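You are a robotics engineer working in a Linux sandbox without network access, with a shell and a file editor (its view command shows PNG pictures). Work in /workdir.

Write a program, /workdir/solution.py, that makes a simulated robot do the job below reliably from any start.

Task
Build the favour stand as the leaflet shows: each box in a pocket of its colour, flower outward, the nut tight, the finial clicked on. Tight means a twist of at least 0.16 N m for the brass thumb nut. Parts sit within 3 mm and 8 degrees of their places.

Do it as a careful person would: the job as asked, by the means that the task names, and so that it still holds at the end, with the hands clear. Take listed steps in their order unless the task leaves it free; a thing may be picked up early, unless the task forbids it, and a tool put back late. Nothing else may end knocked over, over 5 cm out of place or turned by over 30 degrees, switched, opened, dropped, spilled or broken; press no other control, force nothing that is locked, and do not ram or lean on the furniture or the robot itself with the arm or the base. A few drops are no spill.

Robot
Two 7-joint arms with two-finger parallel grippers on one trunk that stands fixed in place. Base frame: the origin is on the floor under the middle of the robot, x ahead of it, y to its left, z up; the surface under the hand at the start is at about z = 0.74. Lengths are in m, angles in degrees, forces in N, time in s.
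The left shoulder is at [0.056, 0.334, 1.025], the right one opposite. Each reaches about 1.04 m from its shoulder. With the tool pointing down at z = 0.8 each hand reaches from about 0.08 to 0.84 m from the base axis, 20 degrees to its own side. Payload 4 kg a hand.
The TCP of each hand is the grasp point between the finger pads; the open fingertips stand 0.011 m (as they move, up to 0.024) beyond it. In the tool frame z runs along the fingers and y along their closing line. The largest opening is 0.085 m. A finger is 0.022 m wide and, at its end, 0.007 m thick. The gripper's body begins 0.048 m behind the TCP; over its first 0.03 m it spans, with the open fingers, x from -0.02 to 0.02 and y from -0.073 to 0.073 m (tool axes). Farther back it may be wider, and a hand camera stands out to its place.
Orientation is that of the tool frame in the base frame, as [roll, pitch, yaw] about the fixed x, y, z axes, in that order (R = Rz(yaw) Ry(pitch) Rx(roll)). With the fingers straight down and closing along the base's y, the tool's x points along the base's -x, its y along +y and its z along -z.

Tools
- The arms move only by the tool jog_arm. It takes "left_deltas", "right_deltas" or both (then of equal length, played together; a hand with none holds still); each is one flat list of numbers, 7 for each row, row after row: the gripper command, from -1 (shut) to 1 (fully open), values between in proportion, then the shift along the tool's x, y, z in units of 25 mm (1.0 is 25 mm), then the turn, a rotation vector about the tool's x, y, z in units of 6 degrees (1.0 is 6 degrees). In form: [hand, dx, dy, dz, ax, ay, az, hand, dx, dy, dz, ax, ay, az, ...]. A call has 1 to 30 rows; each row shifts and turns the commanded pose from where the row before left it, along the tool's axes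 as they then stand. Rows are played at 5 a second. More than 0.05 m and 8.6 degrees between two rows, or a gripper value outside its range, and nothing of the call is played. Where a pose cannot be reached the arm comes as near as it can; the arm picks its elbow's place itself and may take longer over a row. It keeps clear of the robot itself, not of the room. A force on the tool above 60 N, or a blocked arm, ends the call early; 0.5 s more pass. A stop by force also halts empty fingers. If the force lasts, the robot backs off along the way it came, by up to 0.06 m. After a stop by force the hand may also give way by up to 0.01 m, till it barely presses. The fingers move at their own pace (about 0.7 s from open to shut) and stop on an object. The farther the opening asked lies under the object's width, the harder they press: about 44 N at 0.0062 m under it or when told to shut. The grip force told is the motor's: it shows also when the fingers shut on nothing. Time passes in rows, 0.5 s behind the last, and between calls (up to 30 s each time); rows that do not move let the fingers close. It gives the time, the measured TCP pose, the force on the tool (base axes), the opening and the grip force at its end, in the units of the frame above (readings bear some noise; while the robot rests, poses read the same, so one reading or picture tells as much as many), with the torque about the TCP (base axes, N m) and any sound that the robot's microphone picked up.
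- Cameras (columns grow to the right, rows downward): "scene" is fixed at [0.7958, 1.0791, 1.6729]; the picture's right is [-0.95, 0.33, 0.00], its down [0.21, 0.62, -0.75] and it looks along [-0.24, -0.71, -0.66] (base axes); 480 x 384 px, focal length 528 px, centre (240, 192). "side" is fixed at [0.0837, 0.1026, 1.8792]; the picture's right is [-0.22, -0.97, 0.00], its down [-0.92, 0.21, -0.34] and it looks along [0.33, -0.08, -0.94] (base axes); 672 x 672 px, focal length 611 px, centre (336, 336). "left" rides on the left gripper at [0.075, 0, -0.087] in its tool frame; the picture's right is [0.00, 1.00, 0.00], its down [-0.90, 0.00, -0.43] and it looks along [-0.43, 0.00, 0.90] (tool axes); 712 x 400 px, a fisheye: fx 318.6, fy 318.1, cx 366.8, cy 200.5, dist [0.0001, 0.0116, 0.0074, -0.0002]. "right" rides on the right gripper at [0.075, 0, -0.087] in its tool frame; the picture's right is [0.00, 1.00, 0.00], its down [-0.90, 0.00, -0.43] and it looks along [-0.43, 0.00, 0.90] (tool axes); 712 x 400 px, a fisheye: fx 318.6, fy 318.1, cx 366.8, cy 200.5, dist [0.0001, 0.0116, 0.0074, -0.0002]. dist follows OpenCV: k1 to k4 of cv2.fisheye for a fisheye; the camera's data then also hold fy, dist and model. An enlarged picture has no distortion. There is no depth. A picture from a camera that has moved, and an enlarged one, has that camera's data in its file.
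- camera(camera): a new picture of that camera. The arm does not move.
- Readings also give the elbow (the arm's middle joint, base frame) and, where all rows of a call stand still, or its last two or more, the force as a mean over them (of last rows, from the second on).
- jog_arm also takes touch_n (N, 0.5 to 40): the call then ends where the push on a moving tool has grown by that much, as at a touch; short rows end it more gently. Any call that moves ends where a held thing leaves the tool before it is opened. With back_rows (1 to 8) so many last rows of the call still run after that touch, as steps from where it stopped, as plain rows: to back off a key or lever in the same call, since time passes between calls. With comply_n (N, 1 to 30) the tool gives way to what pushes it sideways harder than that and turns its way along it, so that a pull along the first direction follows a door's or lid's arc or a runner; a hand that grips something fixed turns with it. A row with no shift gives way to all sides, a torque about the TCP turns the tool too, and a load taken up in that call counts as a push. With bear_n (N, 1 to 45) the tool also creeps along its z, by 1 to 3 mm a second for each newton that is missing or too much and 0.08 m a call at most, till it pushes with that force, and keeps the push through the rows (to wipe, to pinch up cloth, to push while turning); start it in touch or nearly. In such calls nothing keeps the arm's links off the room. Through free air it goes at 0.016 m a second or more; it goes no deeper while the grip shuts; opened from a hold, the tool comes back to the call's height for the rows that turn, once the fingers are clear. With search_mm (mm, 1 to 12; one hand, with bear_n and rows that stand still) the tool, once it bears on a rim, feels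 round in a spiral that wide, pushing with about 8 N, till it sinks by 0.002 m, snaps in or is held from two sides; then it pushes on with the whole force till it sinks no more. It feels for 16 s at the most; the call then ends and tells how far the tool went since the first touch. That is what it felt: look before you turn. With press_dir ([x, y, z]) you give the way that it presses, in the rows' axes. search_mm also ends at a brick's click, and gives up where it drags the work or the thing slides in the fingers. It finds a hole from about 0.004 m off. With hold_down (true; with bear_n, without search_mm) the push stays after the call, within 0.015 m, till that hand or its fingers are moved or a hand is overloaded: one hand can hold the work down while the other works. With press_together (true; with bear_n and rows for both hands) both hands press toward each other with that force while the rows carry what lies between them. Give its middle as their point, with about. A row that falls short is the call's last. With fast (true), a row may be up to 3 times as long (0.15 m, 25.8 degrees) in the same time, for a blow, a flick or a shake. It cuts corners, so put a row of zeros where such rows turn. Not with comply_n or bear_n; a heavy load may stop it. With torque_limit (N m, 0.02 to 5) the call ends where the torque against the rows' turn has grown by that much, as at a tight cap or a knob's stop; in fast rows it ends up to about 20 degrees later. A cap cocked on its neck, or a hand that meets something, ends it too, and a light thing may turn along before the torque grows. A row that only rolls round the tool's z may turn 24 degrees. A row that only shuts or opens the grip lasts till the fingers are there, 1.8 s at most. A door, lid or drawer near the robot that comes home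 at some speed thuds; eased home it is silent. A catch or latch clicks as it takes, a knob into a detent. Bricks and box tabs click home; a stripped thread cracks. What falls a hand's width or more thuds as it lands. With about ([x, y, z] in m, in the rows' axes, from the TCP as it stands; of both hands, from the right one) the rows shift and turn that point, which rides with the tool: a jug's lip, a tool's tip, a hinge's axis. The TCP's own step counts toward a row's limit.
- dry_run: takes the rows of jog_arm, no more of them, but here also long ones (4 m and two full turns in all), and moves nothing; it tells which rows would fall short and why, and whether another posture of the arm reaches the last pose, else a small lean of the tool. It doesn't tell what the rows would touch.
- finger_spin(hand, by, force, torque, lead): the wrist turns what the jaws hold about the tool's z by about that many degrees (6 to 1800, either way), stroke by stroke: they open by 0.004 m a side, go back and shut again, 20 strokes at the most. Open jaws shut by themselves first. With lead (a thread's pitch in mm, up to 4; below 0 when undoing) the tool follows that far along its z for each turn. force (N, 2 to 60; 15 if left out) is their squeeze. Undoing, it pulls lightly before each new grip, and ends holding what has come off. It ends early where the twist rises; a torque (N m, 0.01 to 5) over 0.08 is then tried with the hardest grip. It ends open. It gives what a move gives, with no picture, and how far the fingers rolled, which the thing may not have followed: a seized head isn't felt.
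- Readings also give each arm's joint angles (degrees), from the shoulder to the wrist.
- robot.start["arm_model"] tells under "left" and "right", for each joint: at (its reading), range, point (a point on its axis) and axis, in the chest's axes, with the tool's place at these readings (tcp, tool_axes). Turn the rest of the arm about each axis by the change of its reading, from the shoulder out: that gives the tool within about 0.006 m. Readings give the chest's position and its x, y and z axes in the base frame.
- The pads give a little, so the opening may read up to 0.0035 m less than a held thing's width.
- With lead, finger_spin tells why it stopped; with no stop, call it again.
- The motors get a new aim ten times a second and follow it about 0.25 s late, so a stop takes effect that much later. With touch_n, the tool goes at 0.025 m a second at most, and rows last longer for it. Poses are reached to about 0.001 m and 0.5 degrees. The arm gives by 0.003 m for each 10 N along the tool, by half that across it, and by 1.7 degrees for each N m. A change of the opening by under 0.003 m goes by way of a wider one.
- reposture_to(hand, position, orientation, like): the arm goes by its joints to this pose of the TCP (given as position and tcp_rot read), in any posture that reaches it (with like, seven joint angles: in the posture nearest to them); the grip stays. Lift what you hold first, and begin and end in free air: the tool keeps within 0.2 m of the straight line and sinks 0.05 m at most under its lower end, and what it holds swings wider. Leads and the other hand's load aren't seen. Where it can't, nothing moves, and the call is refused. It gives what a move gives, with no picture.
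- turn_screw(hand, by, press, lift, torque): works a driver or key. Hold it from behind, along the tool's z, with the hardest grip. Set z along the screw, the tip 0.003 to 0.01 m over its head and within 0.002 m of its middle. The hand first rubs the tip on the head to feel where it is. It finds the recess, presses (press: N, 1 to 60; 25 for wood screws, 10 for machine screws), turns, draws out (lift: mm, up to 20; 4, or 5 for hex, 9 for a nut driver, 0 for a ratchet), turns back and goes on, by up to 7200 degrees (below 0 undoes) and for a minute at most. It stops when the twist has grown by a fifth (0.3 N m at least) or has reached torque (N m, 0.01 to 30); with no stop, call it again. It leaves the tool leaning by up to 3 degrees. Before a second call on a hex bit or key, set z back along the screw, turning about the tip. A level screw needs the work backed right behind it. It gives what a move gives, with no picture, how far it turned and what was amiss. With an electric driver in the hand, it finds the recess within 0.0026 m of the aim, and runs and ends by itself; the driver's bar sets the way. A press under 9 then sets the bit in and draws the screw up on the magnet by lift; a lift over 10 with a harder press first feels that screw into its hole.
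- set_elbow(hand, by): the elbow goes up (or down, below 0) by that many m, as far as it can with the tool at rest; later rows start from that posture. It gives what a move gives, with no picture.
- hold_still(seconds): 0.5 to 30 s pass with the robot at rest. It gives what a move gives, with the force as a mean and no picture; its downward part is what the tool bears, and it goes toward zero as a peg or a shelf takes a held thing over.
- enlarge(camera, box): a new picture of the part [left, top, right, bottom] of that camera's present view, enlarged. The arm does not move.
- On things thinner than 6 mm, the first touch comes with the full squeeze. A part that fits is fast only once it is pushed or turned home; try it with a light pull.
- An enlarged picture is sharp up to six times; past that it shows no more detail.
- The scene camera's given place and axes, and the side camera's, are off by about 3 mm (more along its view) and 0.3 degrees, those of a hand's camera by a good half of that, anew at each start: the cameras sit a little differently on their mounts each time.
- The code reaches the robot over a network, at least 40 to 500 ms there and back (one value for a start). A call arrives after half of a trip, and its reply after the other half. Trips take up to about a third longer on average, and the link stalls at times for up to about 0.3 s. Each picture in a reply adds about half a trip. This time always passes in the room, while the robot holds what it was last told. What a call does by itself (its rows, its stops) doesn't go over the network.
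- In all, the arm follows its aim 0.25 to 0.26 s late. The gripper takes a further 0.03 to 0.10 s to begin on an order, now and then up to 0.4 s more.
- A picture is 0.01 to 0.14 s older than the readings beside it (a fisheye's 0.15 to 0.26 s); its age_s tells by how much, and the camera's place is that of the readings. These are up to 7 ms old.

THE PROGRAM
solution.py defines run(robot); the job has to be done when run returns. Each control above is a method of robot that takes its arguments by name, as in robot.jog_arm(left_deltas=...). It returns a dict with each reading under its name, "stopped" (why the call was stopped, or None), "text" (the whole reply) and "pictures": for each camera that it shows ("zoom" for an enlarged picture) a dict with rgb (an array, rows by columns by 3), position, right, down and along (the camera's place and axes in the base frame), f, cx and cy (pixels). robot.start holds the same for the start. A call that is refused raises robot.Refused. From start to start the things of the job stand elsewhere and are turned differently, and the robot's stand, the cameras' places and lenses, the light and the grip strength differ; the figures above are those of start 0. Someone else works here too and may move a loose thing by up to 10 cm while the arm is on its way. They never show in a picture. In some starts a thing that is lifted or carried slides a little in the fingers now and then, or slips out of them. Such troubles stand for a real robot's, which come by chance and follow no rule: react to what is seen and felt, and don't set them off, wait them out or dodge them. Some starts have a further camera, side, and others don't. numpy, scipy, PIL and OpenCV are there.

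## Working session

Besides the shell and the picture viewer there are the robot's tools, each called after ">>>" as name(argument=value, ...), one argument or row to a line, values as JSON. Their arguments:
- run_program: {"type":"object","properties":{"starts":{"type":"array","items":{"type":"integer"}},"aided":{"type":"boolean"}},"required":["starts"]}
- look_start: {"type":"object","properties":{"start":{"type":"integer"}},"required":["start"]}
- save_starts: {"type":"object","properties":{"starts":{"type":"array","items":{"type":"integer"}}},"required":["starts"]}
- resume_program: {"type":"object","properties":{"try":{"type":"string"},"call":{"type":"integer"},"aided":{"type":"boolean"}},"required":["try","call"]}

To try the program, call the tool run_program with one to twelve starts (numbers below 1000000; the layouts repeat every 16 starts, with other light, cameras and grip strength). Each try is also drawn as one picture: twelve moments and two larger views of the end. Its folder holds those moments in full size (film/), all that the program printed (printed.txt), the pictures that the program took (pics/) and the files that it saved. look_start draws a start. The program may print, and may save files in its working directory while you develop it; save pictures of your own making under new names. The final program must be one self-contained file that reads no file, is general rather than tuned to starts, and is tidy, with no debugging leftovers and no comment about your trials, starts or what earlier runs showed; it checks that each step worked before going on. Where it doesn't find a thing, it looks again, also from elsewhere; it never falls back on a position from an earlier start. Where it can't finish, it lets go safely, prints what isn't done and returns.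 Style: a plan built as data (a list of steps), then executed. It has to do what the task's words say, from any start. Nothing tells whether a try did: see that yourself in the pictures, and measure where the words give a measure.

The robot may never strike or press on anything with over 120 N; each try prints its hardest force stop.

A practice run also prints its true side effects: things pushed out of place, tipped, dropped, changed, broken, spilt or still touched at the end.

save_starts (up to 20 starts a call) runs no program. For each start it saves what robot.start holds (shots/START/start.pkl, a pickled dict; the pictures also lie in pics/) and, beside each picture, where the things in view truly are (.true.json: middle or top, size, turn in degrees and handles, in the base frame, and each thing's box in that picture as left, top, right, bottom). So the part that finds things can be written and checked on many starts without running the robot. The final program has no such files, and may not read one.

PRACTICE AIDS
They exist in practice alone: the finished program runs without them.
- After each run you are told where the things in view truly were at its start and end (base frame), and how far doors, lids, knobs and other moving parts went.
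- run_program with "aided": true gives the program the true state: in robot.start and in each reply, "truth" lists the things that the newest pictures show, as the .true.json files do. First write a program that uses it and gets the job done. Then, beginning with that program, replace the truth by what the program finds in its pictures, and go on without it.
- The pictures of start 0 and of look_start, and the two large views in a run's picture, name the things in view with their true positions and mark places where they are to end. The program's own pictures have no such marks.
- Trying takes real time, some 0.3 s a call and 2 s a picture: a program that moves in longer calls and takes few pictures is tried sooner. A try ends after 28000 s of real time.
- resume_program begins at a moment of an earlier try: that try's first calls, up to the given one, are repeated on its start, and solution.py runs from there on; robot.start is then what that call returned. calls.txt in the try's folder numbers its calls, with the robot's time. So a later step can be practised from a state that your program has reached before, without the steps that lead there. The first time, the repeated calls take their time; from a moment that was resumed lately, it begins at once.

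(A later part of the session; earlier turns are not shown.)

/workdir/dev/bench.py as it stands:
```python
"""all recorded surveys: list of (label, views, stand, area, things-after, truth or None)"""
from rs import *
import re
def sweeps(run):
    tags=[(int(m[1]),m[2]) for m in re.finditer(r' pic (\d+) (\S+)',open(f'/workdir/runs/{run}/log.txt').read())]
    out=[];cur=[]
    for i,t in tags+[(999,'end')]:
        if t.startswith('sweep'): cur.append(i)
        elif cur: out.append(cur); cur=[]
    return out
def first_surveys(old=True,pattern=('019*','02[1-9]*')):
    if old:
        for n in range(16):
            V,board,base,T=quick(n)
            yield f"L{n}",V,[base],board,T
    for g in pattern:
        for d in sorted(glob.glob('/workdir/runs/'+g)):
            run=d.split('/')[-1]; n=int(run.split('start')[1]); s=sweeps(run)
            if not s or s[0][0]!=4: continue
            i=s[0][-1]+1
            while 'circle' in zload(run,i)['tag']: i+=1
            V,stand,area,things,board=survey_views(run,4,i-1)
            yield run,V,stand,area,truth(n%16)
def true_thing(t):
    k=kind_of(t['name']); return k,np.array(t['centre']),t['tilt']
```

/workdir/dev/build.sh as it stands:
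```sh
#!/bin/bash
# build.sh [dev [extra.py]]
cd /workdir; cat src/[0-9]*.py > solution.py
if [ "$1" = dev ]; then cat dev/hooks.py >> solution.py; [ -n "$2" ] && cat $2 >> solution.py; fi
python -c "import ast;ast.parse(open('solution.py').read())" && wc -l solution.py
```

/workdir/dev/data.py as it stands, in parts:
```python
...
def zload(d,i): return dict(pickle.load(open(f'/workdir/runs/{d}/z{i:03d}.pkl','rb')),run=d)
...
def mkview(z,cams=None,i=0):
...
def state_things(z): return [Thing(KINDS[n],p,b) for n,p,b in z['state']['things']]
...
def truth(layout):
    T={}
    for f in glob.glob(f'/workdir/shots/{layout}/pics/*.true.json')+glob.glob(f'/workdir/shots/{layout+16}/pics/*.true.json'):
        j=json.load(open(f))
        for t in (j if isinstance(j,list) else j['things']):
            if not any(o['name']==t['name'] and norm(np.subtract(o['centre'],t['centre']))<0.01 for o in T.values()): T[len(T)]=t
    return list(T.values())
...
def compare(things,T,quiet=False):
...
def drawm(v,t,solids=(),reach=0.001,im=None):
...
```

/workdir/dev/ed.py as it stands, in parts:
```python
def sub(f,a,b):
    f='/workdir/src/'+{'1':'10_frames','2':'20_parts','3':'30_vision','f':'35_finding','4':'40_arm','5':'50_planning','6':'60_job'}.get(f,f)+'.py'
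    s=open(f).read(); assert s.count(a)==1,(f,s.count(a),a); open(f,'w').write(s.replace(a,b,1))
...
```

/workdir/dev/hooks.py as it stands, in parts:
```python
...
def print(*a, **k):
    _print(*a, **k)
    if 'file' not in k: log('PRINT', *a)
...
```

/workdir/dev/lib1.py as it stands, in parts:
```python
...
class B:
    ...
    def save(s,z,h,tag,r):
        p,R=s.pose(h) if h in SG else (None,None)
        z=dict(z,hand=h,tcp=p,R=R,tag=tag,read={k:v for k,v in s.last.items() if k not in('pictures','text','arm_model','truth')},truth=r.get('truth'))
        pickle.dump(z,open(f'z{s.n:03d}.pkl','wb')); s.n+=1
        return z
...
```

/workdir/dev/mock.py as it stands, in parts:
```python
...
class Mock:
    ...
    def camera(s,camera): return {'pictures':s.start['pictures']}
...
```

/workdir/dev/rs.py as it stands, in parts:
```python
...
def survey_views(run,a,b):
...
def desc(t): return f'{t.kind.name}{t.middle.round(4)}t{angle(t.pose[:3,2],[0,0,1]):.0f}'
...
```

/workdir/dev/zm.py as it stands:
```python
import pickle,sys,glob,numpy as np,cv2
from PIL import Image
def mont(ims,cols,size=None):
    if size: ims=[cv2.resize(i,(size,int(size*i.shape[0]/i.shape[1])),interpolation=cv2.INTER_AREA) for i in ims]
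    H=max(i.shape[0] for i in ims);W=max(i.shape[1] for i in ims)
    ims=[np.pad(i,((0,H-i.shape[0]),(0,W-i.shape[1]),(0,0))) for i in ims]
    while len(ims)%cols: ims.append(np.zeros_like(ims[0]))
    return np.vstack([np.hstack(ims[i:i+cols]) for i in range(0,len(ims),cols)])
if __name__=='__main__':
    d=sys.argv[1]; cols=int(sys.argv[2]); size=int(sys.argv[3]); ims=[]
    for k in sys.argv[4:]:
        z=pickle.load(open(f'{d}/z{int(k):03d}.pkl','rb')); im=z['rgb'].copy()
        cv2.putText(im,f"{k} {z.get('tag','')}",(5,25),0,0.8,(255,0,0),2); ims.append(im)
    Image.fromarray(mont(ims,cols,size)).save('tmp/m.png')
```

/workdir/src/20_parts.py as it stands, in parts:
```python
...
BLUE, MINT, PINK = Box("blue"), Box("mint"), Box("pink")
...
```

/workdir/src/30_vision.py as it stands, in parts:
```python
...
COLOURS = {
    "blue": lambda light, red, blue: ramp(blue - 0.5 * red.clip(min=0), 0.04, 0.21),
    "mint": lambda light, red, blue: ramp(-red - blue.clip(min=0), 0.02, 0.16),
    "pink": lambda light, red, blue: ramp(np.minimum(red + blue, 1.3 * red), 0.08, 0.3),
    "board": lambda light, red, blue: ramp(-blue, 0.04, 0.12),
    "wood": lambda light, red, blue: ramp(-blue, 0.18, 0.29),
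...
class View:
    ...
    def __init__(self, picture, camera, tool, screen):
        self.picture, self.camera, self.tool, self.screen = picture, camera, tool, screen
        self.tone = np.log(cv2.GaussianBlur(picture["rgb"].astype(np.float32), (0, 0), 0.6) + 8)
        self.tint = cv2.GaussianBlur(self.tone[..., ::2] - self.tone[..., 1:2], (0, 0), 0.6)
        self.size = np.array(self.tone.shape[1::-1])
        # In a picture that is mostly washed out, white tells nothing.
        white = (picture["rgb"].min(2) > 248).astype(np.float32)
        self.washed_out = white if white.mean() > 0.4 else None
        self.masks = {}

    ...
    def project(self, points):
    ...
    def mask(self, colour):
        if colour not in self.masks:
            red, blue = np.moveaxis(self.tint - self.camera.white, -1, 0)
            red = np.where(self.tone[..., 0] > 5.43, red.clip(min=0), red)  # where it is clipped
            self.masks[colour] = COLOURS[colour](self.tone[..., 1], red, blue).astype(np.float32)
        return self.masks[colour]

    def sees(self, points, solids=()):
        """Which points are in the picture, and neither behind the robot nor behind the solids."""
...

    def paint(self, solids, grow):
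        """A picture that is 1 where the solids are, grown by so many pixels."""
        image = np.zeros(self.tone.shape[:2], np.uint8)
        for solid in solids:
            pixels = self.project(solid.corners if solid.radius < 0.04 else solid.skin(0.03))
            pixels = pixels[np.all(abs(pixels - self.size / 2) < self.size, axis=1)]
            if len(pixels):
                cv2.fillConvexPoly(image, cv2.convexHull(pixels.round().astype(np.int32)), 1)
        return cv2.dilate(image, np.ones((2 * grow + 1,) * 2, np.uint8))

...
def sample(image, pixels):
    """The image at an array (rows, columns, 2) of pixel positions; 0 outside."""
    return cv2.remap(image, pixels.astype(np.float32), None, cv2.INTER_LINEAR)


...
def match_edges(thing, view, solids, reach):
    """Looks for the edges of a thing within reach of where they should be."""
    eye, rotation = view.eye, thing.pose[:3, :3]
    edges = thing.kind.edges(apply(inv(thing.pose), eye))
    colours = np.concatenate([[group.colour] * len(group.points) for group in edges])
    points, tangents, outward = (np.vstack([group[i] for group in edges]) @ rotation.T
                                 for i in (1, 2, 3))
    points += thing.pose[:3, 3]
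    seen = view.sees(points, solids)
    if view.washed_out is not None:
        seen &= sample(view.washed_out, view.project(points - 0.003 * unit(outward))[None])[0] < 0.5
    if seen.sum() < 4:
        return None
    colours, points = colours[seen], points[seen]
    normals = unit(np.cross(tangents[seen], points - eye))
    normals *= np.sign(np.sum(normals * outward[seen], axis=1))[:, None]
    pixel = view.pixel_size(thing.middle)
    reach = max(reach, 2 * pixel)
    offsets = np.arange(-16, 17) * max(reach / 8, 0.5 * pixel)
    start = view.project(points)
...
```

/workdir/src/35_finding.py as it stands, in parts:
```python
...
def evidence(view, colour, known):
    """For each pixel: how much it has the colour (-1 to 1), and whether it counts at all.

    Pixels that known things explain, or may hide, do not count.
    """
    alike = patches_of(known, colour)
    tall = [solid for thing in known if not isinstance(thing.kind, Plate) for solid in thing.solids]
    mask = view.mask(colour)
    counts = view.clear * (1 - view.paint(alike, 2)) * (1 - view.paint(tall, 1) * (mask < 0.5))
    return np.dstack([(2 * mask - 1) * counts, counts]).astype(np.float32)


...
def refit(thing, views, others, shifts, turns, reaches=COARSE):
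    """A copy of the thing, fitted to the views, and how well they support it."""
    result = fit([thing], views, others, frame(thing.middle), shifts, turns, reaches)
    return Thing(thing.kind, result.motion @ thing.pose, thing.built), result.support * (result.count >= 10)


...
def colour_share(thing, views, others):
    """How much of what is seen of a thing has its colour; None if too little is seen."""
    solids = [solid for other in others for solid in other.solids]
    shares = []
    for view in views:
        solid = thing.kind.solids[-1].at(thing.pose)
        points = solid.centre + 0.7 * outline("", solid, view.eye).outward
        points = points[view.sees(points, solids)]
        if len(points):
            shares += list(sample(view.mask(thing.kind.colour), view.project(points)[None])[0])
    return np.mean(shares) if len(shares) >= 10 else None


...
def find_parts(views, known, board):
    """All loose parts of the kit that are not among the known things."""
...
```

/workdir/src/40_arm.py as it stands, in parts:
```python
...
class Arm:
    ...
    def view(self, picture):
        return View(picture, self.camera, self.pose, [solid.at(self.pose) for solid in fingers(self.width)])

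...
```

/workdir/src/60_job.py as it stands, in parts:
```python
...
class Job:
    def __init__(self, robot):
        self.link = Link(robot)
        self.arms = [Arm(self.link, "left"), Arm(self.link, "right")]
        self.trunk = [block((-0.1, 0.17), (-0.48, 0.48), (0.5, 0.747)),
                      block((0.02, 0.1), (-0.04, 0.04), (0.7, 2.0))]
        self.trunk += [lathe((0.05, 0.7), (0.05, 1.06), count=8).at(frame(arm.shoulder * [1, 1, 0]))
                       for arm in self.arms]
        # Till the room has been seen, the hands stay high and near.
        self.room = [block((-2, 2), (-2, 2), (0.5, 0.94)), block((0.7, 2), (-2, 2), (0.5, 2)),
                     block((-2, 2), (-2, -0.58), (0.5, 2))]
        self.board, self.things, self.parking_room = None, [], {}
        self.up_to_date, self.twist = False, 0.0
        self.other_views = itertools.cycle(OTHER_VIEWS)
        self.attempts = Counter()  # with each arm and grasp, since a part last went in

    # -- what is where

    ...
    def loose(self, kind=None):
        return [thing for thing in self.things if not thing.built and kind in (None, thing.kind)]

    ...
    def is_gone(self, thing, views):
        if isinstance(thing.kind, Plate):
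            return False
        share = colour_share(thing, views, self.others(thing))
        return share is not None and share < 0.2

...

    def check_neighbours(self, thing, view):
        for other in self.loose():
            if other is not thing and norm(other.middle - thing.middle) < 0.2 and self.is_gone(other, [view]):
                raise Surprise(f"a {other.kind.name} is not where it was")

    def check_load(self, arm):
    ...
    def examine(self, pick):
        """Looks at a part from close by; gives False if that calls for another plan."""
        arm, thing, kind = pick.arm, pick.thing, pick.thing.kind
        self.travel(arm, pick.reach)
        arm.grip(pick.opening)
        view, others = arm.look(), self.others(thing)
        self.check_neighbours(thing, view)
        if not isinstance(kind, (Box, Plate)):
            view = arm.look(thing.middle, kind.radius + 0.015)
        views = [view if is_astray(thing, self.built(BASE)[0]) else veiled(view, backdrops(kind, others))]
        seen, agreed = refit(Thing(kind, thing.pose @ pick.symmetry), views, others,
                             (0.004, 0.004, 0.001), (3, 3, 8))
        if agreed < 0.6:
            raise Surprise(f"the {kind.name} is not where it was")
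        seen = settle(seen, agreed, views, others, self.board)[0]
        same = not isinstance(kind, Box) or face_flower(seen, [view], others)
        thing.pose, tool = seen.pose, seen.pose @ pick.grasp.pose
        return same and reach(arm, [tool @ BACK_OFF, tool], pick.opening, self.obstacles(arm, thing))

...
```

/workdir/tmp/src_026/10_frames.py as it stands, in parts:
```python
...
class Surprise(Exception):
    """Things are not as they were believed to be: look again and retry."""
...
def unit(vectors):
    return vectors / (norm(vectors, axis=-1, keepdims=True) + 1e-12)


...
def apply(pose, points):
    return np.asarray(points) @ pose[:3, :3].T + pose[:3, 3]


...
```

```bash
cd /workdir; cat dev/rs.py; dev/lg 028_start43 536 542 v | cut -c1-150 | grep -v "^[0-9]* \. " ; dev/lg 028_start43 776 782 v| cut -c1-150| grep -v "^[0-9]* \. "
cat > tmp/e1.py <<'E'
from ed import *
sub('3','''        white = (picture["rgb"].min(2) > 248).astype(np.float32)
        self.washed_out = white if white.mean() > 0.4 else None
''','''        white = picture["rgb"].min(2) > 248
        self.washed_out = (white & (white.mean() > 0.4)).astype(np.float32)
''')
sub('3','''    seen = view.sees(points, solids)
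    if view.washed_out is not None:
        seen &= sample(view.washed_out, view.project(points - 0.003 * unit(outward))[None])[0] < 0.5
''','''    seen = view.sees(points, solids) & view.is_legible(points - 0.003 * unit(outward))
''')
sub('3','''    def paint(self, solids, grow):''','''    def is_legible(self, points):
        return sample(self.washed_out, self.project(points)[None])[0] < 0.5

    def paint(self, solids, grow):''')
sub('f','''        points = points[view.sees(points, solids)]
''','''        points = points[view.sees(points, solids) & view.is_legible(points)]
''')
E
cat dev/ed.py; PYTHONPATH=dev dev/py tmp/e1.py
cat > tmp/w1.py <<'E'
from bench import *
run='028_start43'
S=sweeps(run); print([(s[0],s[-1]) for s in S])
T=truth(11)
V,stand,area,things,board=survey_views(run,4,21)
V2=[mkview(zload(run,i),{v.hand:v.camera for v in V},i) for i in range(22,46)]
for nm,W in (('1',V),('2',V[:12]+V2[:12]),('3',V2)):
    t0=time.time(); th=find_parts(W,stand,board)
    print(nm,len(th),f'{time.time()-t0:.0f}s',compare(stand+th,T),flush=True)
E
dev/py tmp/w1.py
```

```text
"""re-run a survey offline: rs.py RUN first last [colour]"""
from data import *
import data
def survey_views(run,a,b):
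    zs=[zload(run,i) for i in range(a,b+1)]
    try: st=zload(run,b+1)
    except Exception: st=zs[-1]
    cams={}
    for h in ('left','right'):
        cams[h]=mkview(dict(next(z for z in zs if z['hand']==h),state=st['state'])).camera
    V=[mkview(z,cams,a+i) for i,z in enumerate(zs) if 'circle' not in z['tag']]
    things=state_things(st); stand=[t for t in things if t.built]; board=st['state']['board']
    area=board
    return V,stand,area,things,board
def desc(t): return f'{t.kind.name}{t.middle.round(4)}t{angle(t.pose[:3,2],[0,0,1]):.0f}'
if __name__=='__main__':
    V,stand,area,things,board=survey_views(sys.argv[1],int(sys.argv[2]),int(sys.argv[3]))
    colour=sys.argv[4]
    _r=data.refit
    def refit2(t,views,*a):
        r=_r(t,views,*a); print('  ',desc(t),'->',desc(r[0]),round(r[1],2)); return r
    data.refit=refit2
    known=stand+[t for t in things if not t.built and t.kind.colour!=colour]
    print([desc(t) for t in find_loose({k:c for k,c in KIT.items() if k.colour==colour and not any(t.kind is k for t in known if c==1)},V,known,area)])
541 fit blue box 1 [83] d [-2.27,0.92,-0.08] [-0.2,-0.5,-0.9] sup 0.47 17
541 PRINT Looking again: the blue box is not where it was.
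781 fit blue box 1 [120] d [-0.65,0.63,0.08] [-1.5,-0.7,-3.6] sup 0.52 19
781 PRINT Looking again: the blue box is not where it was.
def sub(f,a,b):
    f='/workdir/src/'+{'1':'10_frames','2':'20_parts','3':'30_vision','f':'35_finding','4':'40_arm','5':'50_planning','6':'60_job'}.get(f,f)+'.py'
    s=open(f).read(); assert s.count(a)==1,(f,s.count(a),a); open(f,'w').write(s.replace(a,b,1))
def between(f,a,b,new):
    f='/workdir/src/'+{'1':'10_frames','2':'20_parts','3':'30_vision','f':'35_finding','4':'40_arm','5':'50_planning','6':'60_job'}.get(f,f)+'.py'
    s=open(f).read(); assert s.count(a)==1,(f,s.count(a),a); i=s.index(a); j=s.index(b,i+1) if b else len(s); open(f,'w').write(s[:i]+new+s[j:])
[(4, 15), (22, 45), (47, 82), (84, 119), (121, 156), (162, 197), (199, 234), (236, 271)]
1 15 30s ['MISS long pillar [ 0.73  -0.557  0.777]', 'MISS short collar [ 0.305 -0.517  0.76 ]', 'MISS pink box [ 0.525 -0.619  0.768]', 'nut [ 0.392  -0.2641  0.755 ] t0', 'finial [ 0.3468 -0.2034  0.7634] t0', 'short collar [ 0.7295 -0.558   0.76  ] t0']
2 15 40s ['MISS pink box [ 0.733 -0.346  0.763]', 'MISS pink box [ 0.525 -0.619  0.768]', 'nut [ 0.392  -0.264   0.7549] t0', 'finial [ 0.3471 -0.2032  0.7635] t0']
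3 14 36s ['MISS long pillar [ 0.73  -0.557  0.777]', 'MISS short collar [ 0.305 -0.517  0.76 ]', 'MISS pink box [ 0.733 -0.346  0.763]', 'MISS pink box [ 0.525 -0.619  0.768]', 'nut [ 0.3919 -0.264   0.7549] t0', 'finial [ 0.3471 -0.2031  0.7634] t0', 'short collar [ 0.7293 -0.5573  0.76  ] t0']
```

```bash
cd /workdir; cat > tmp/w2.py <<'E'
from bench import *
from zm import mont
from PIL import Image
run='028_start43'
ims=[]
for i in (46,83,120,161):
    z=zload(run,i); v=mkview(z,None,i); things=state_things(z)
    t=min([t for t in things if t.kind is BLUE],key=lambda t:norm(t.middle-apply(z['tcp'],(0,0,0.08))))
    tr=min([x for x in z['truth'] if 'blue' in x['name']],key=lambda x:norm(np.array(x['centre'])-t.middle))
    s,a=refit(t,[v],[o for o in things if o is not t],(0.004,0.004,0.001),(3,3,8))
    print(i,desc(t),desc(s),a,tr['centre'],tr['yaw'],tr['tilt'],v.camera.white)
    c=v.project(t.middle).astype(int)
    im=drawm(v,s); m=(np.dstack([v.mask('blue')]*3)*255).astype(np.uint8)
    for x in (v.picture['rgb'],im,m): ims.append(cv2.resize(x[c[1]-55:c[1]+55,c[0]-70:c[0]+70],None,fx=3.5,fy=3.5,interpolation=cv2.INTER_CUBIC))
Image.fromarray(mont(ims,3)).save('tmp/m.png')
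E
dev/py tmp/w2.py
```

```text
46 blue box[ 0.3417 -0.0778  0.7709]t0 blue box[ 0.3436 -0.0785  0.7707]t4 0.8731992092634837 [0.342, -0.079, 0.771] 113.0 0 [0.045 0.   ]
83 blue box[ 0.4837 -0.1244  0.787 ]t2 blue box[ 0.4815 -0.1235  0.7869]t2 0.47058823529411764 [0.484, -0.123, 0.79] -126.0 0 [0.045 0.   ]
120 blue box[ 0.4837 -0.1232  0.7872]t1 blue box[ 0.483  -0.1226  0.7873]t2 0.5241551097168957 [0.484, -0.123, 0.79] -126.0 0 [0.045 0.   ]
161 blue box[0.5203 0.0657 0.7712]t0 blue box[0.5195 0.0669 0.7711]t3 0.8587851528719482 [0.52, 0.065, 0.771] 175.0 0 [0.045 0.   ]
```

View /workdir/tmp/m.png

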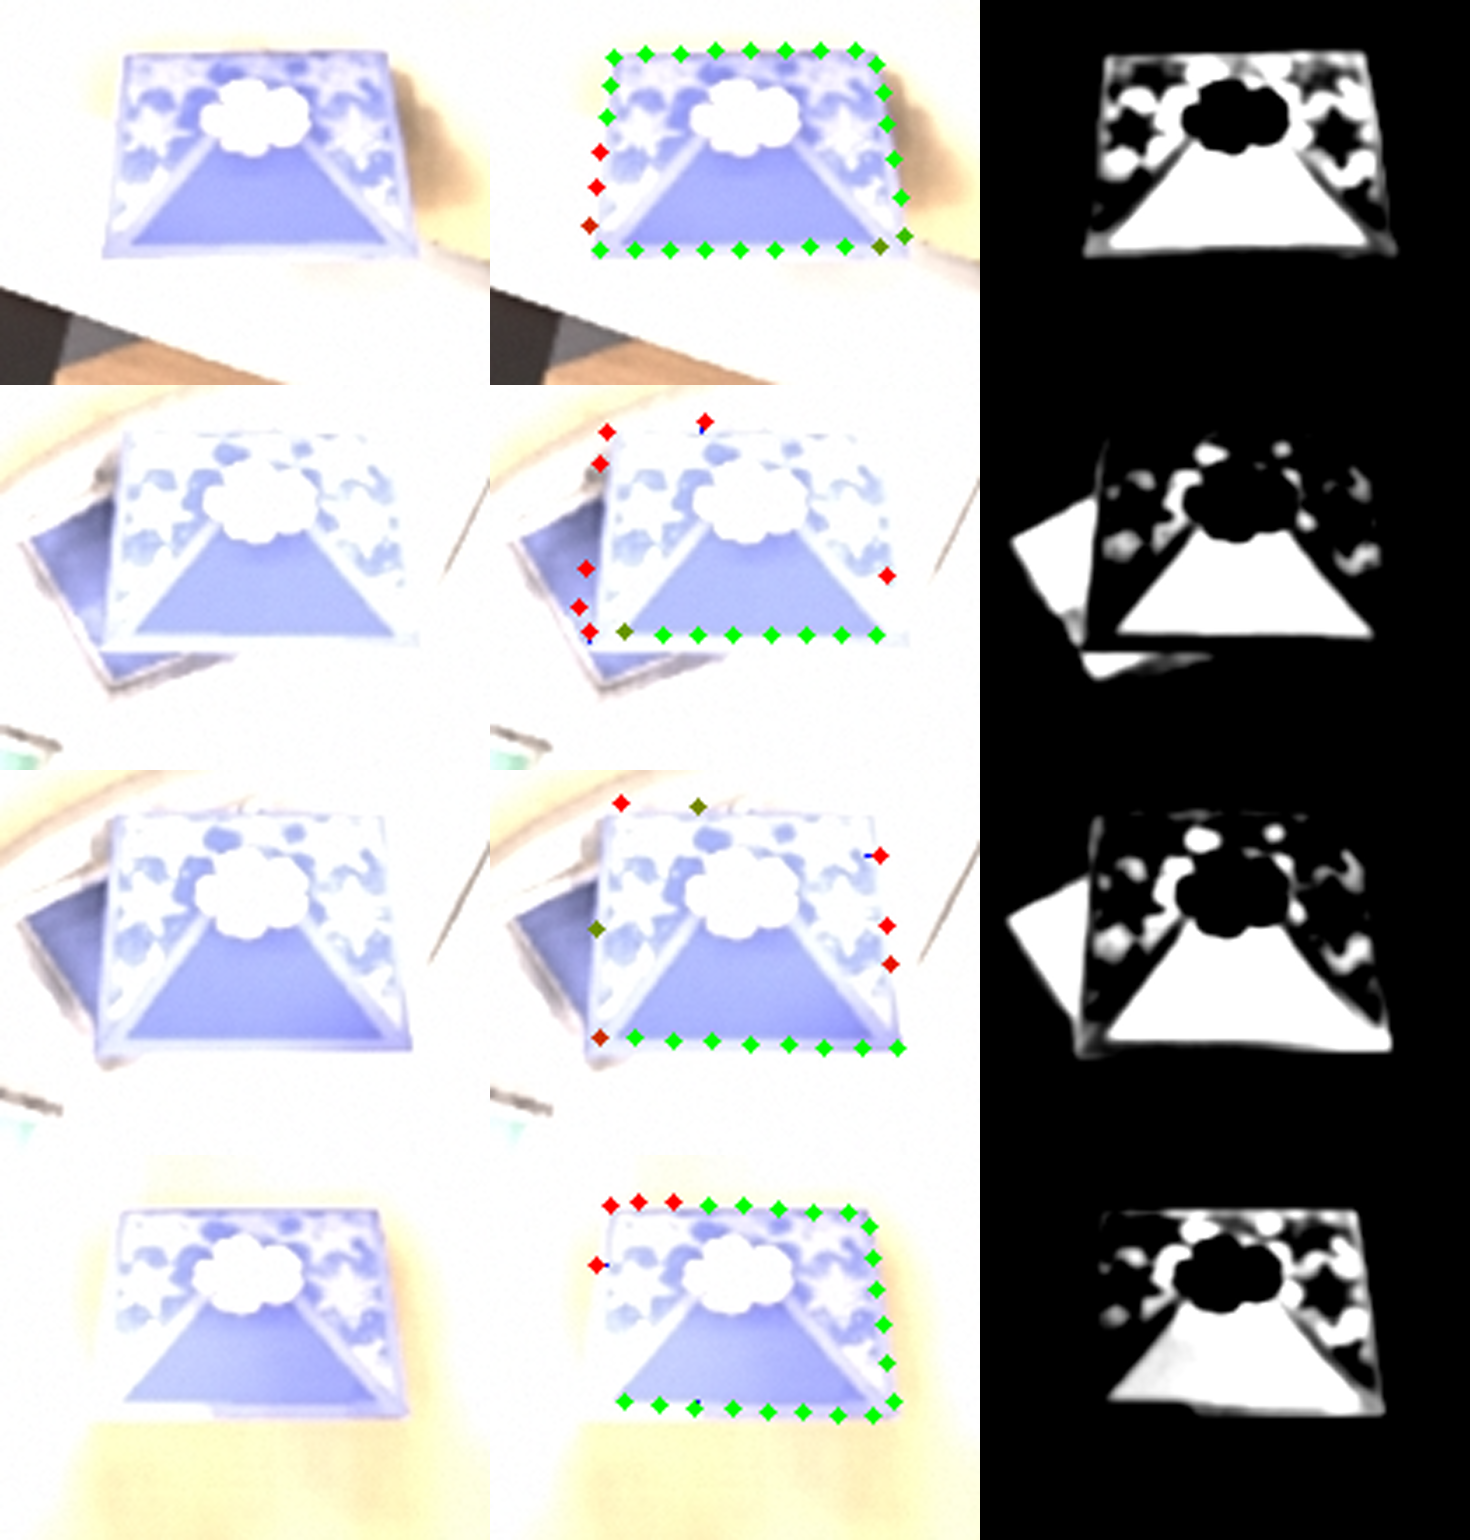

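```bash
cd /workdir; cat > tmp/e1.py <<'E'
from ed import *
sub('f','''    counts = view.clear * (1 - view.paint(alike, 2)) * (1 - view.paint(tall, 1) * (mask < 0.5))
''','''    counts = view.clear * (1 - view.paint(alike, 2)) * (1 - view.paint(tall, 1) * (mask < 0.5))
    counts *= 1 - 0.7 * view.washed_out
''')
E
PYTHONPATH=dev dev/py tmp/e1.py; dev/py tmp/w1.py; dev/py dev/rs.py 028_start43 22 45 pink | tail -40 | cut -c1-200
```

```text
[(4, 15), (22, 45), (47, 82), (84, 119), (121, 156), (162, 197), (199, 234), (236, 271)]
1 16 36s ['MISS pink box [ 0.525 -0.619  0.768]', 'nut [ 0.392  -0.2641  0.755 ] t0', 'finial [ 0.3468 -0.2034  0.7634] t0']
2 14 44s ['MISS long pillar [ 0.73  -0.557  0.777]', 'MISS short collar [ 0.305 -0.517  0.76 ]', 'MISS pink box [ 0.733 -0.346  0.763]', 'MISS pink box [ 0.525 -0.619  0.768]', 'nut [ 0.392  -0.264   0.7549] t0', 'finial [ 0.347  -0.2032  0.7635] t0', 'short collar [ 0.7295 -0.5578  0.7599] t0']
3 16 33s ['MISS pink box [ 0.525 -0.619  0.768]', 'nut [ 0.3919 -0.264   0.7549] t0', 'finial [ 0.3471 -0.2031  0.7634] t0']
   pink box[0.526 0.138 0.772]t0 -> pink box[0.5255 0.1382 0.7698]t1 0.92
   pink box[0.528 0.138 0.754]t90 -> pink box[0.527  0.139  0.7595]t88 0.47
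   finial[0.518 0.138 0.76 ]t110 -> finial[0.5189 0.1371 0.7611]t145 0.44
   finial[0.532 0.14  0.763]t80 -> finial[0.532  0.1398 0.7703]t106 0.44
   pink box[0.5255 0.1382 0.7708]t0 -> pink box[0.5255 0.1384 0.7707]t0 0.87
   pink box[ 0.732 -0.354  0.763]t90 -> pink box[ 0.7327 -0.3484  0.7596]t83 0.61
   pink box[ 0.736 -0.344  0.76 ]t0 -> pink box[ 0.7334 -0.346   0.7617]t2 0.88
   finial[ 0.732 -0.352  0.751]t80 -> finial[ 0.7285 -0.3528  0.759 ]t81 0.32
   finial[ 0.734 -0.352  0.754]t110 -> finial[ 0.7304 -0.3521  0.7625]t110 0.29
   pink box[ 0.7334 -0.346   0.7628]t0 -> pink box[ 0.7331 -0.3454  0.7627]t0 0.86
   pink box[ 0.38  -0.398  0.772]t0 -> pink box[ 0.3794 -0.3993  0.7696]t2 0.88
   pink box[ 0.384 -0.398  0.76 ]t90 -> pink box[ 0.3825 -0.3996  0.7606]t100 0.52
   finial[ 0.374 -0.404  0.769]t110 -> finial[ 0.3724 -0.4039  0.7741]t113 0.48
   finial[ 0.376 -0.404  0.772]t80 -> finial[ 0.3719 -0.4024  0.7758]t98 0.49
   pink box[ 0.3794 -0.3993  0.7708]t0 -> pink box[ 0.3796 -0.3984  0.7708]t0 0.81
   finial[ 0.346 -0.204  0.763]t0 -> finial[ 0.3474 -0.2025  0.764 ]t4 0.78
   finial[ 0.346 -0.206  0.76 ]t150 -> finial[ 0.347  -0.2033  0.7608]t152 0.75
   finial[ 0.344 -0.206  0.76 ]t110 -> finial[ 0.3452 -0.2038  0.7591]t120 0.69
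   finial[ 0.344 -0.206  0.76 ]t80 -> finial[ 0.3443 -0.2061  0.7615]t59 0.57
   finial[ 0.346 -0.206  0.76 ]t150 -> finial[ 0.347  -0.2033  0.7608]t152 0.75
   finial[ 0.346 -0.206  0.76 ]t30 -> finial[ 0.3476 -0.203   0.764 ]t3 0.77
   finial[ 0.344 -0.206  0.76 ]t60 -> finial[ 0.3459 -0.2064  0.7624]t46 0.59
   finial[ 0.344 -0.206  0.76 ]t120 -> finial[ 0.3451 -0.2036  0.7584]t124 0.68
   finial[ 0.3474 -0.2025  0.7632]t0 -> finial[ 0.3471 -0.2031  0.7634]t0 0.79
   finial[ 0.528 -0.622  0.766]t80 -> finial[ 0.5269 -0.6237  0.7661]t83 0.41
   finial[ 0.526 -0.626  0.757]t110 -> finial[ 0.5249 -0.6272  0.7555]t105 0.35
   finial[ 0.526 -0.626  0.76 ]t150 -> finial[ 0.5252 -0.6289  0.7569]t150 0.44
   finial[ 0.526 -0.626  0.76 ]t0 -> finial[ 0.5259 -0.6297  0.759 ]t15 0.39
   finial[ 0.528 -0.622  0.766]t90 -> finial[ 0.5268 -0.624   0.7662]t84 0.45
   finial[ 0.526 -0.626  0.763]t120 -> finial[ 0.5252 -0.6278  0.7638]t111 0.48
   finial[ 0.526 -0.626  0.76 ]t150 -> finial[ 0.5252 -0.6289  0.7569]t150 0.44
   finial[ 0.526 -0.626  0.763]t60 -> finial[ 0.5261 -0.6265  0.7647]t70 0.37
['pink box[0.5255 0.1384 0.7707]t0', 'pink box[ 0.7331 -0.3454  0.7627]t0', 'pink box[ 0.3796 -0.3984  0.7708]t0', 'finial[ 0.3471 -0.2031  0.7634]t0']
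```

```bash
cd /workdir; cp src/30_vision.py tmp/30_before.py; cat > tmp/e1.py <<'E'
from ed import *
sub('3','''        # In a picture that is mostly washed out, white tells nothing.
        white = picture["rgb"].min(2) > 248
        self.washed_out = (white & (white.mean() > 0.4)).astype(np.float32)
''','''        # In a picture that is mostly washed out, white tells nothing and paper looks paler.
        white = picture["rgb"].min(2) > 248
        self.dazzled = white.mean() > 0.4
        self.washed_out = (white & self.dazzled).astype(np.float32)
''')
sub('3','''            self.masks[colour] = COLOURS[colour](self.tone[..., 1], red, blue).astype(np.float32)
''','''            gain = 2 if self.dazzled and colour in ("blue", "mint", "pink") else 1
            self.masks[colour] = COLOURS[colour](self.tone[..., 1], gain * red, gain * blue).astype(np.float32)
''')
E
PYTHONPATH=dev dev/py tmp/e1.py; dev/py tmp/w1.py; dev/py tmp/w2.py;  dev/py dev/rs.py 028_start43 22 45 wood | tail -30 | cut -c1-200
```

```text
[(4, 15), (22, 45), (47, 82), (84, 119), (121, 156), (162, 197), (199, 234), (236, 271)]
1 17 26s ['nut [ 0.392  -0.2641  0.755 ] t0', 'finial [ 0.3468 -0.204   0.7632] t0']
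2 16 36s ['MISS long pillar [ 0.73  -0.557  0.777]', 'MISS short collar [ 0.305 -0.517  0.76 ]', 'nut [ 0.392  -0.264   0.7549] t0', 'finial [ 0.3469 -0.2038  0.7632] t0', 'short collar [ 0.7295 -0.5578  0.7599] t0']
3 17 40s ['nut [ 0.3919 -0.264   0.7549] t0', 'finial [ 0.3472 -0.2047  0.7625] t3']
46 blue box[ 0.3417 -0.0778  0.7709]t0 blue box[ 0.3436 -0.0785  0.7707]t4 0.8731992092634837 [0.342, -0.079, 0.771] 113.0 0 [0.045 0.   ]
83 blue box[ 0.4837 -0.1244  0.787 ]t2 blue box[ 0.4828 -0.1235  0.7868]t3 0.9232770350028652 [0.484, -0.123, 0.79] -126.0 0 [0.045 0.   ]
120 blue box[ 0.4837 -0.1232  0.7872]t1 blue box[ 0.4826 -0.124   0.7871]t1 0.7303116134093022 [0.484, -0.123, 0.79] -126.0 0 [0.045 0.   ]
161 blue box[0.5203 0.0657 0.7712]t0 blue box[0.52   0.0663 0.7711]t1 0.888888888888889 [0.52, 0.065, 0.771] 175.0 0 [0.045 0.   ]
   short collar[ 0.392 -0.264  0.766]t0 -> short collar[ 0.3919 -0.2626  0.7666]t7 0.43
   short collar[ 0.396 -0.258  0.757]t90 -> short collar[ 0.3962 -0.2574  0.7542]t72 0.46
   long pillar[ 0.392 -0.264  0.781]t0 -> long pillar[ 0.3926 -0.2608  0.7856]t6 0.42
   long pillar[ 0.408 -0.248  0.757]t90 -> long pillar[ 0.4089 -0.2467  0.7582]t75 0.31
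   short collar[ 0.396 -0.26   0.766]t30 -> short collar[ 0.3964 -0.2589  0.7682]t29 0.46
   short collar[ 0.396 -0.26   0.766]t150 -> short collar[ 0.3964 -0.2589  0.7683]t150 0.47
   short collar[ 0.398 -0.258  0.76 ]t60 -> short collar[ 0.3962 -0.2573  0.759 ]t58 0.59
   short collar[ 0.398 -0.258  0.76 ]t120 -> short collar[ 0.396  -0.2573  0.7588]t121 0.57
   short collar[ 0.304 -0.518  0.763]t0 -> short collar[ 0.3038 -0.5176  0.7601]t1 0.9
   short collar[ 0.306 -0.514  0.763]t90 -> short collar[ 0.3061 -0.5129  0.7612]t97 0.47
   long pillar[ 0.304 -0.516  0.778]t0 -> long pillar[ 0.3039 -0.518   0.7771]t1 0.49
   long pillar[ 0.314 -0.5    0.769]t90 -> long pillar[ 0.314  -0.4975  0.7664]t81 0.42
   short collar[ 0.3038 -0.5176  0.76  ]t0 -> short collar[ 0.3038 -0.5176  0.76  ]t0 0.89
   short collar[ 0.73  -0.554  0.786]t0 -> short collar[ 0.7293 -0.5576  0.7848]t6 0.53
   long pillar[ 0.732 -0.554  0.786]t0 -> long pillar[ 0.7295 -0.5577  0.7764]t0 0.85
   short collar[ 0.722 -0.554  0.798]t90 -> short collar[ 0.72   -0.5533  0.8049]t82 0.45
   long pillar[ 0.7295 -0.5577  0.7775]t0 -> long pillar[ 0.7292 -0.5572  0.7773]t0 0.84
['long pillar[ 0.7292 -0.5572  0.7773]t0', 'short collar[ 0.3038 -0.5176  0.76  ]t0']
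```

```bash
cd /workdir; cat > tmp/e1.py <<'E'
from ed import *
sub('6','''        self.attempts = Counter()  # with each arm and grasp, since a part last went in
''','''        self.attempts = Counter()  # with each arm and grasp, since a part last went in
        self.doubted = []  # the places where a close look did not bear out the survey
''')
sub('6','''    def check_neighbours(self, thing, view):
        for other in self.loose():
            if other is not thing and norm(other.middle - thing.middle) < 0.2 and self.is_gone(other, [view]):
                raise Surprise(f"a {other.kind.name} is not where it was")
''','''    def doubt(self, thing, firmly=False):
        """Calls for a new survey; a mild doubt passes once that has found the thing in its place again."""
        if firmly or all(norm(thing.middle - place) > 0.006 for place in self.doubted):
            self.doubted.append(thing.middle)
            raise Surprise(f"a {thing.kind.name} is not where it was")

    def check_neighbours(self, thing, view):
        for other in self.loose():
            if other is not thing and norm(other.middle - thing.middle) < 0.2 and self.is_gone(other, [view]):
                self.doubt(other)
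''')
sub('6','''            raise Surprise(f"the {kind.name} is not where it was")
        seen = settle''','''            self.doubt(thing, firmly=agreed < 0.4)
        seen = settle''')
E
PYTHONPATH=dev dev/py tmp/e1.py; dev/build.sh dev; for r in 1005 1008 1077 1042 1059; do echo $r; grep -E "CONFIRM|hand " runs/028_start$r/log.txt | awk '{ if ($2=="CONFIRM") printf "%s%s ", $(NF-1), $NF; else printf "h%s ", $NF }'; echo; done; dev/ctx 028_start1005 "PRINT Looking" 4 1 | cut -c1-200
```

```text
2123 solution.py
1005
h1.0 [0.8,1.7] h1.0 [1.2,1.4] h1.0 [1.6,1.5] h1.0 [0.9,0.7] h1.0 [0.6,2.1] h1.0 [0.7,1.5] h1.0 [1.7,1.3] h1.0 [0.7,0.7] h0.95 [0.7,0.6] h1.0 [0.8,0.4] h0.99 [0.6,0.1] h1.0 [0.1,0.3] h1.0 [0.9,0.7] h1.0 [1.5,1.0] h1.0 [1.2,1.1] h1.0 [0.7,0.8] h1.0 [0.2,1.3] 
1008
h1.0 [1.1,3.0] h1.0 [1.3,1.4] h1.0 [0.5,2.8] h1.0 [1.0,3.0] h1.0 [1.6,1.4] h1.0 [1.2,2.0] h1.0 [0.5,3.6] h1.0 [0.9,1.0] h0.98 [0.6,0.1] h1.0 [0.9,0.3] h1.0 [0.6,0.1] h1.0 [0.3,0.1] h1.0 [1.4,2.1] h1.0 [0.7,2.7] h1.0 [1.7,1.3] h1.0 [1.0,3.4] h0.97 [0.2,1.6] 
1077
h1.0 [1.0,3.1] h1.0 [1.1,5.5] h1.0 [1.8,0.9] h1.0 [1.6,1.5] h1.0 [0.5,1.2] h1.0 [0.7,1.0] h1.0 [1.7,2.1] h1.0 [1.5,0.9] h0.98 [0.7,0.1] h1.0 [0.9,0.1] h1.0 [1.0,0.1] h1.0 [0.4,0.2] h1.0 [1.2,2.1] h1.0 [1.0,0.8] h1.0 [1.7,1.1] h1.0 h1.0 [1.3,1.1] h1.0 [0.4,0.2] 
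1042
h1.0 [0.4,2.4] h1.0 [1.5,1.5] h1.0 [0.7,3.1] h1.0 [0.8,2.9] h1.0 [1.4,1.8] h1.0 [1.4,1.7] h1.0 [1.3,1.2] h1.0 [1.7,0.8] h0.96 [0.7,0.3] h1.0 [0.9,0.2] h1.0 [0.9,0.2] h1.0 [0.4,0.1] h1.0 [1.1,1.0] h1.0 [0.8,1.7] h1.0 [0.6,1.0] h1.0 [1.4,1.4] h1.0 [0.4,0.2] 
1059
h1.0 [1.4,1.4] h1.0 [1.5,1.3] h1.0 [1.1,0.4] h1.0 [0.4,2.6] h1.0 [1.4,1.1] h1.0 [1.8,1.0] h1.0 [0.8,1.3] h1.0 [1.3,1.7] h0.94 [1.0,0.0] h1.0 [1.0,0.3] h0.97 [1.2,0.1] h1.0 [0.1,0.3] h1.0 [2.0,0.9] h1.0 [0.7,0.6] h1.0 [0.8,1.4] h1.0 [1.4,1.2] h1.0 [1.2,1.5] 
450 CHOOSE right short collar[0.4745,-0.2273,0.7678]t0.0y83 grasp 0 cost 0.9 open 0.048 -> [0.515,0.09,0.863] True
455 . 211 repo r [0.4772,-0.2747,0.8305] [0.4,-0.2,0.4] 0 F [0.2,-0.7,-0.1] w 0.0407 0.0 
456 . 212 jog_ r 1 [0.4772,-0.2747,0.8304] F [0.3,0.4,0.6] w 0.0481 0.0 
456 fit short collar 1 [64] d [-8.92,0.15,-0.01] [0.3,-0.3,1.0] sup 0.0 57
456 PRINT Looking again: the short collar is not where it was.
458 . 215 jog_ r 1 [0.4772,-0.2747,0.8304] F [-0.3,0.4,-0.2] w 0.059 0.1 
```

```bash
cd /workdir; dev/ctx 028_start1077 "LOWER.*False" 10 12 | cut -c1-190
```

```text
(no output)
```

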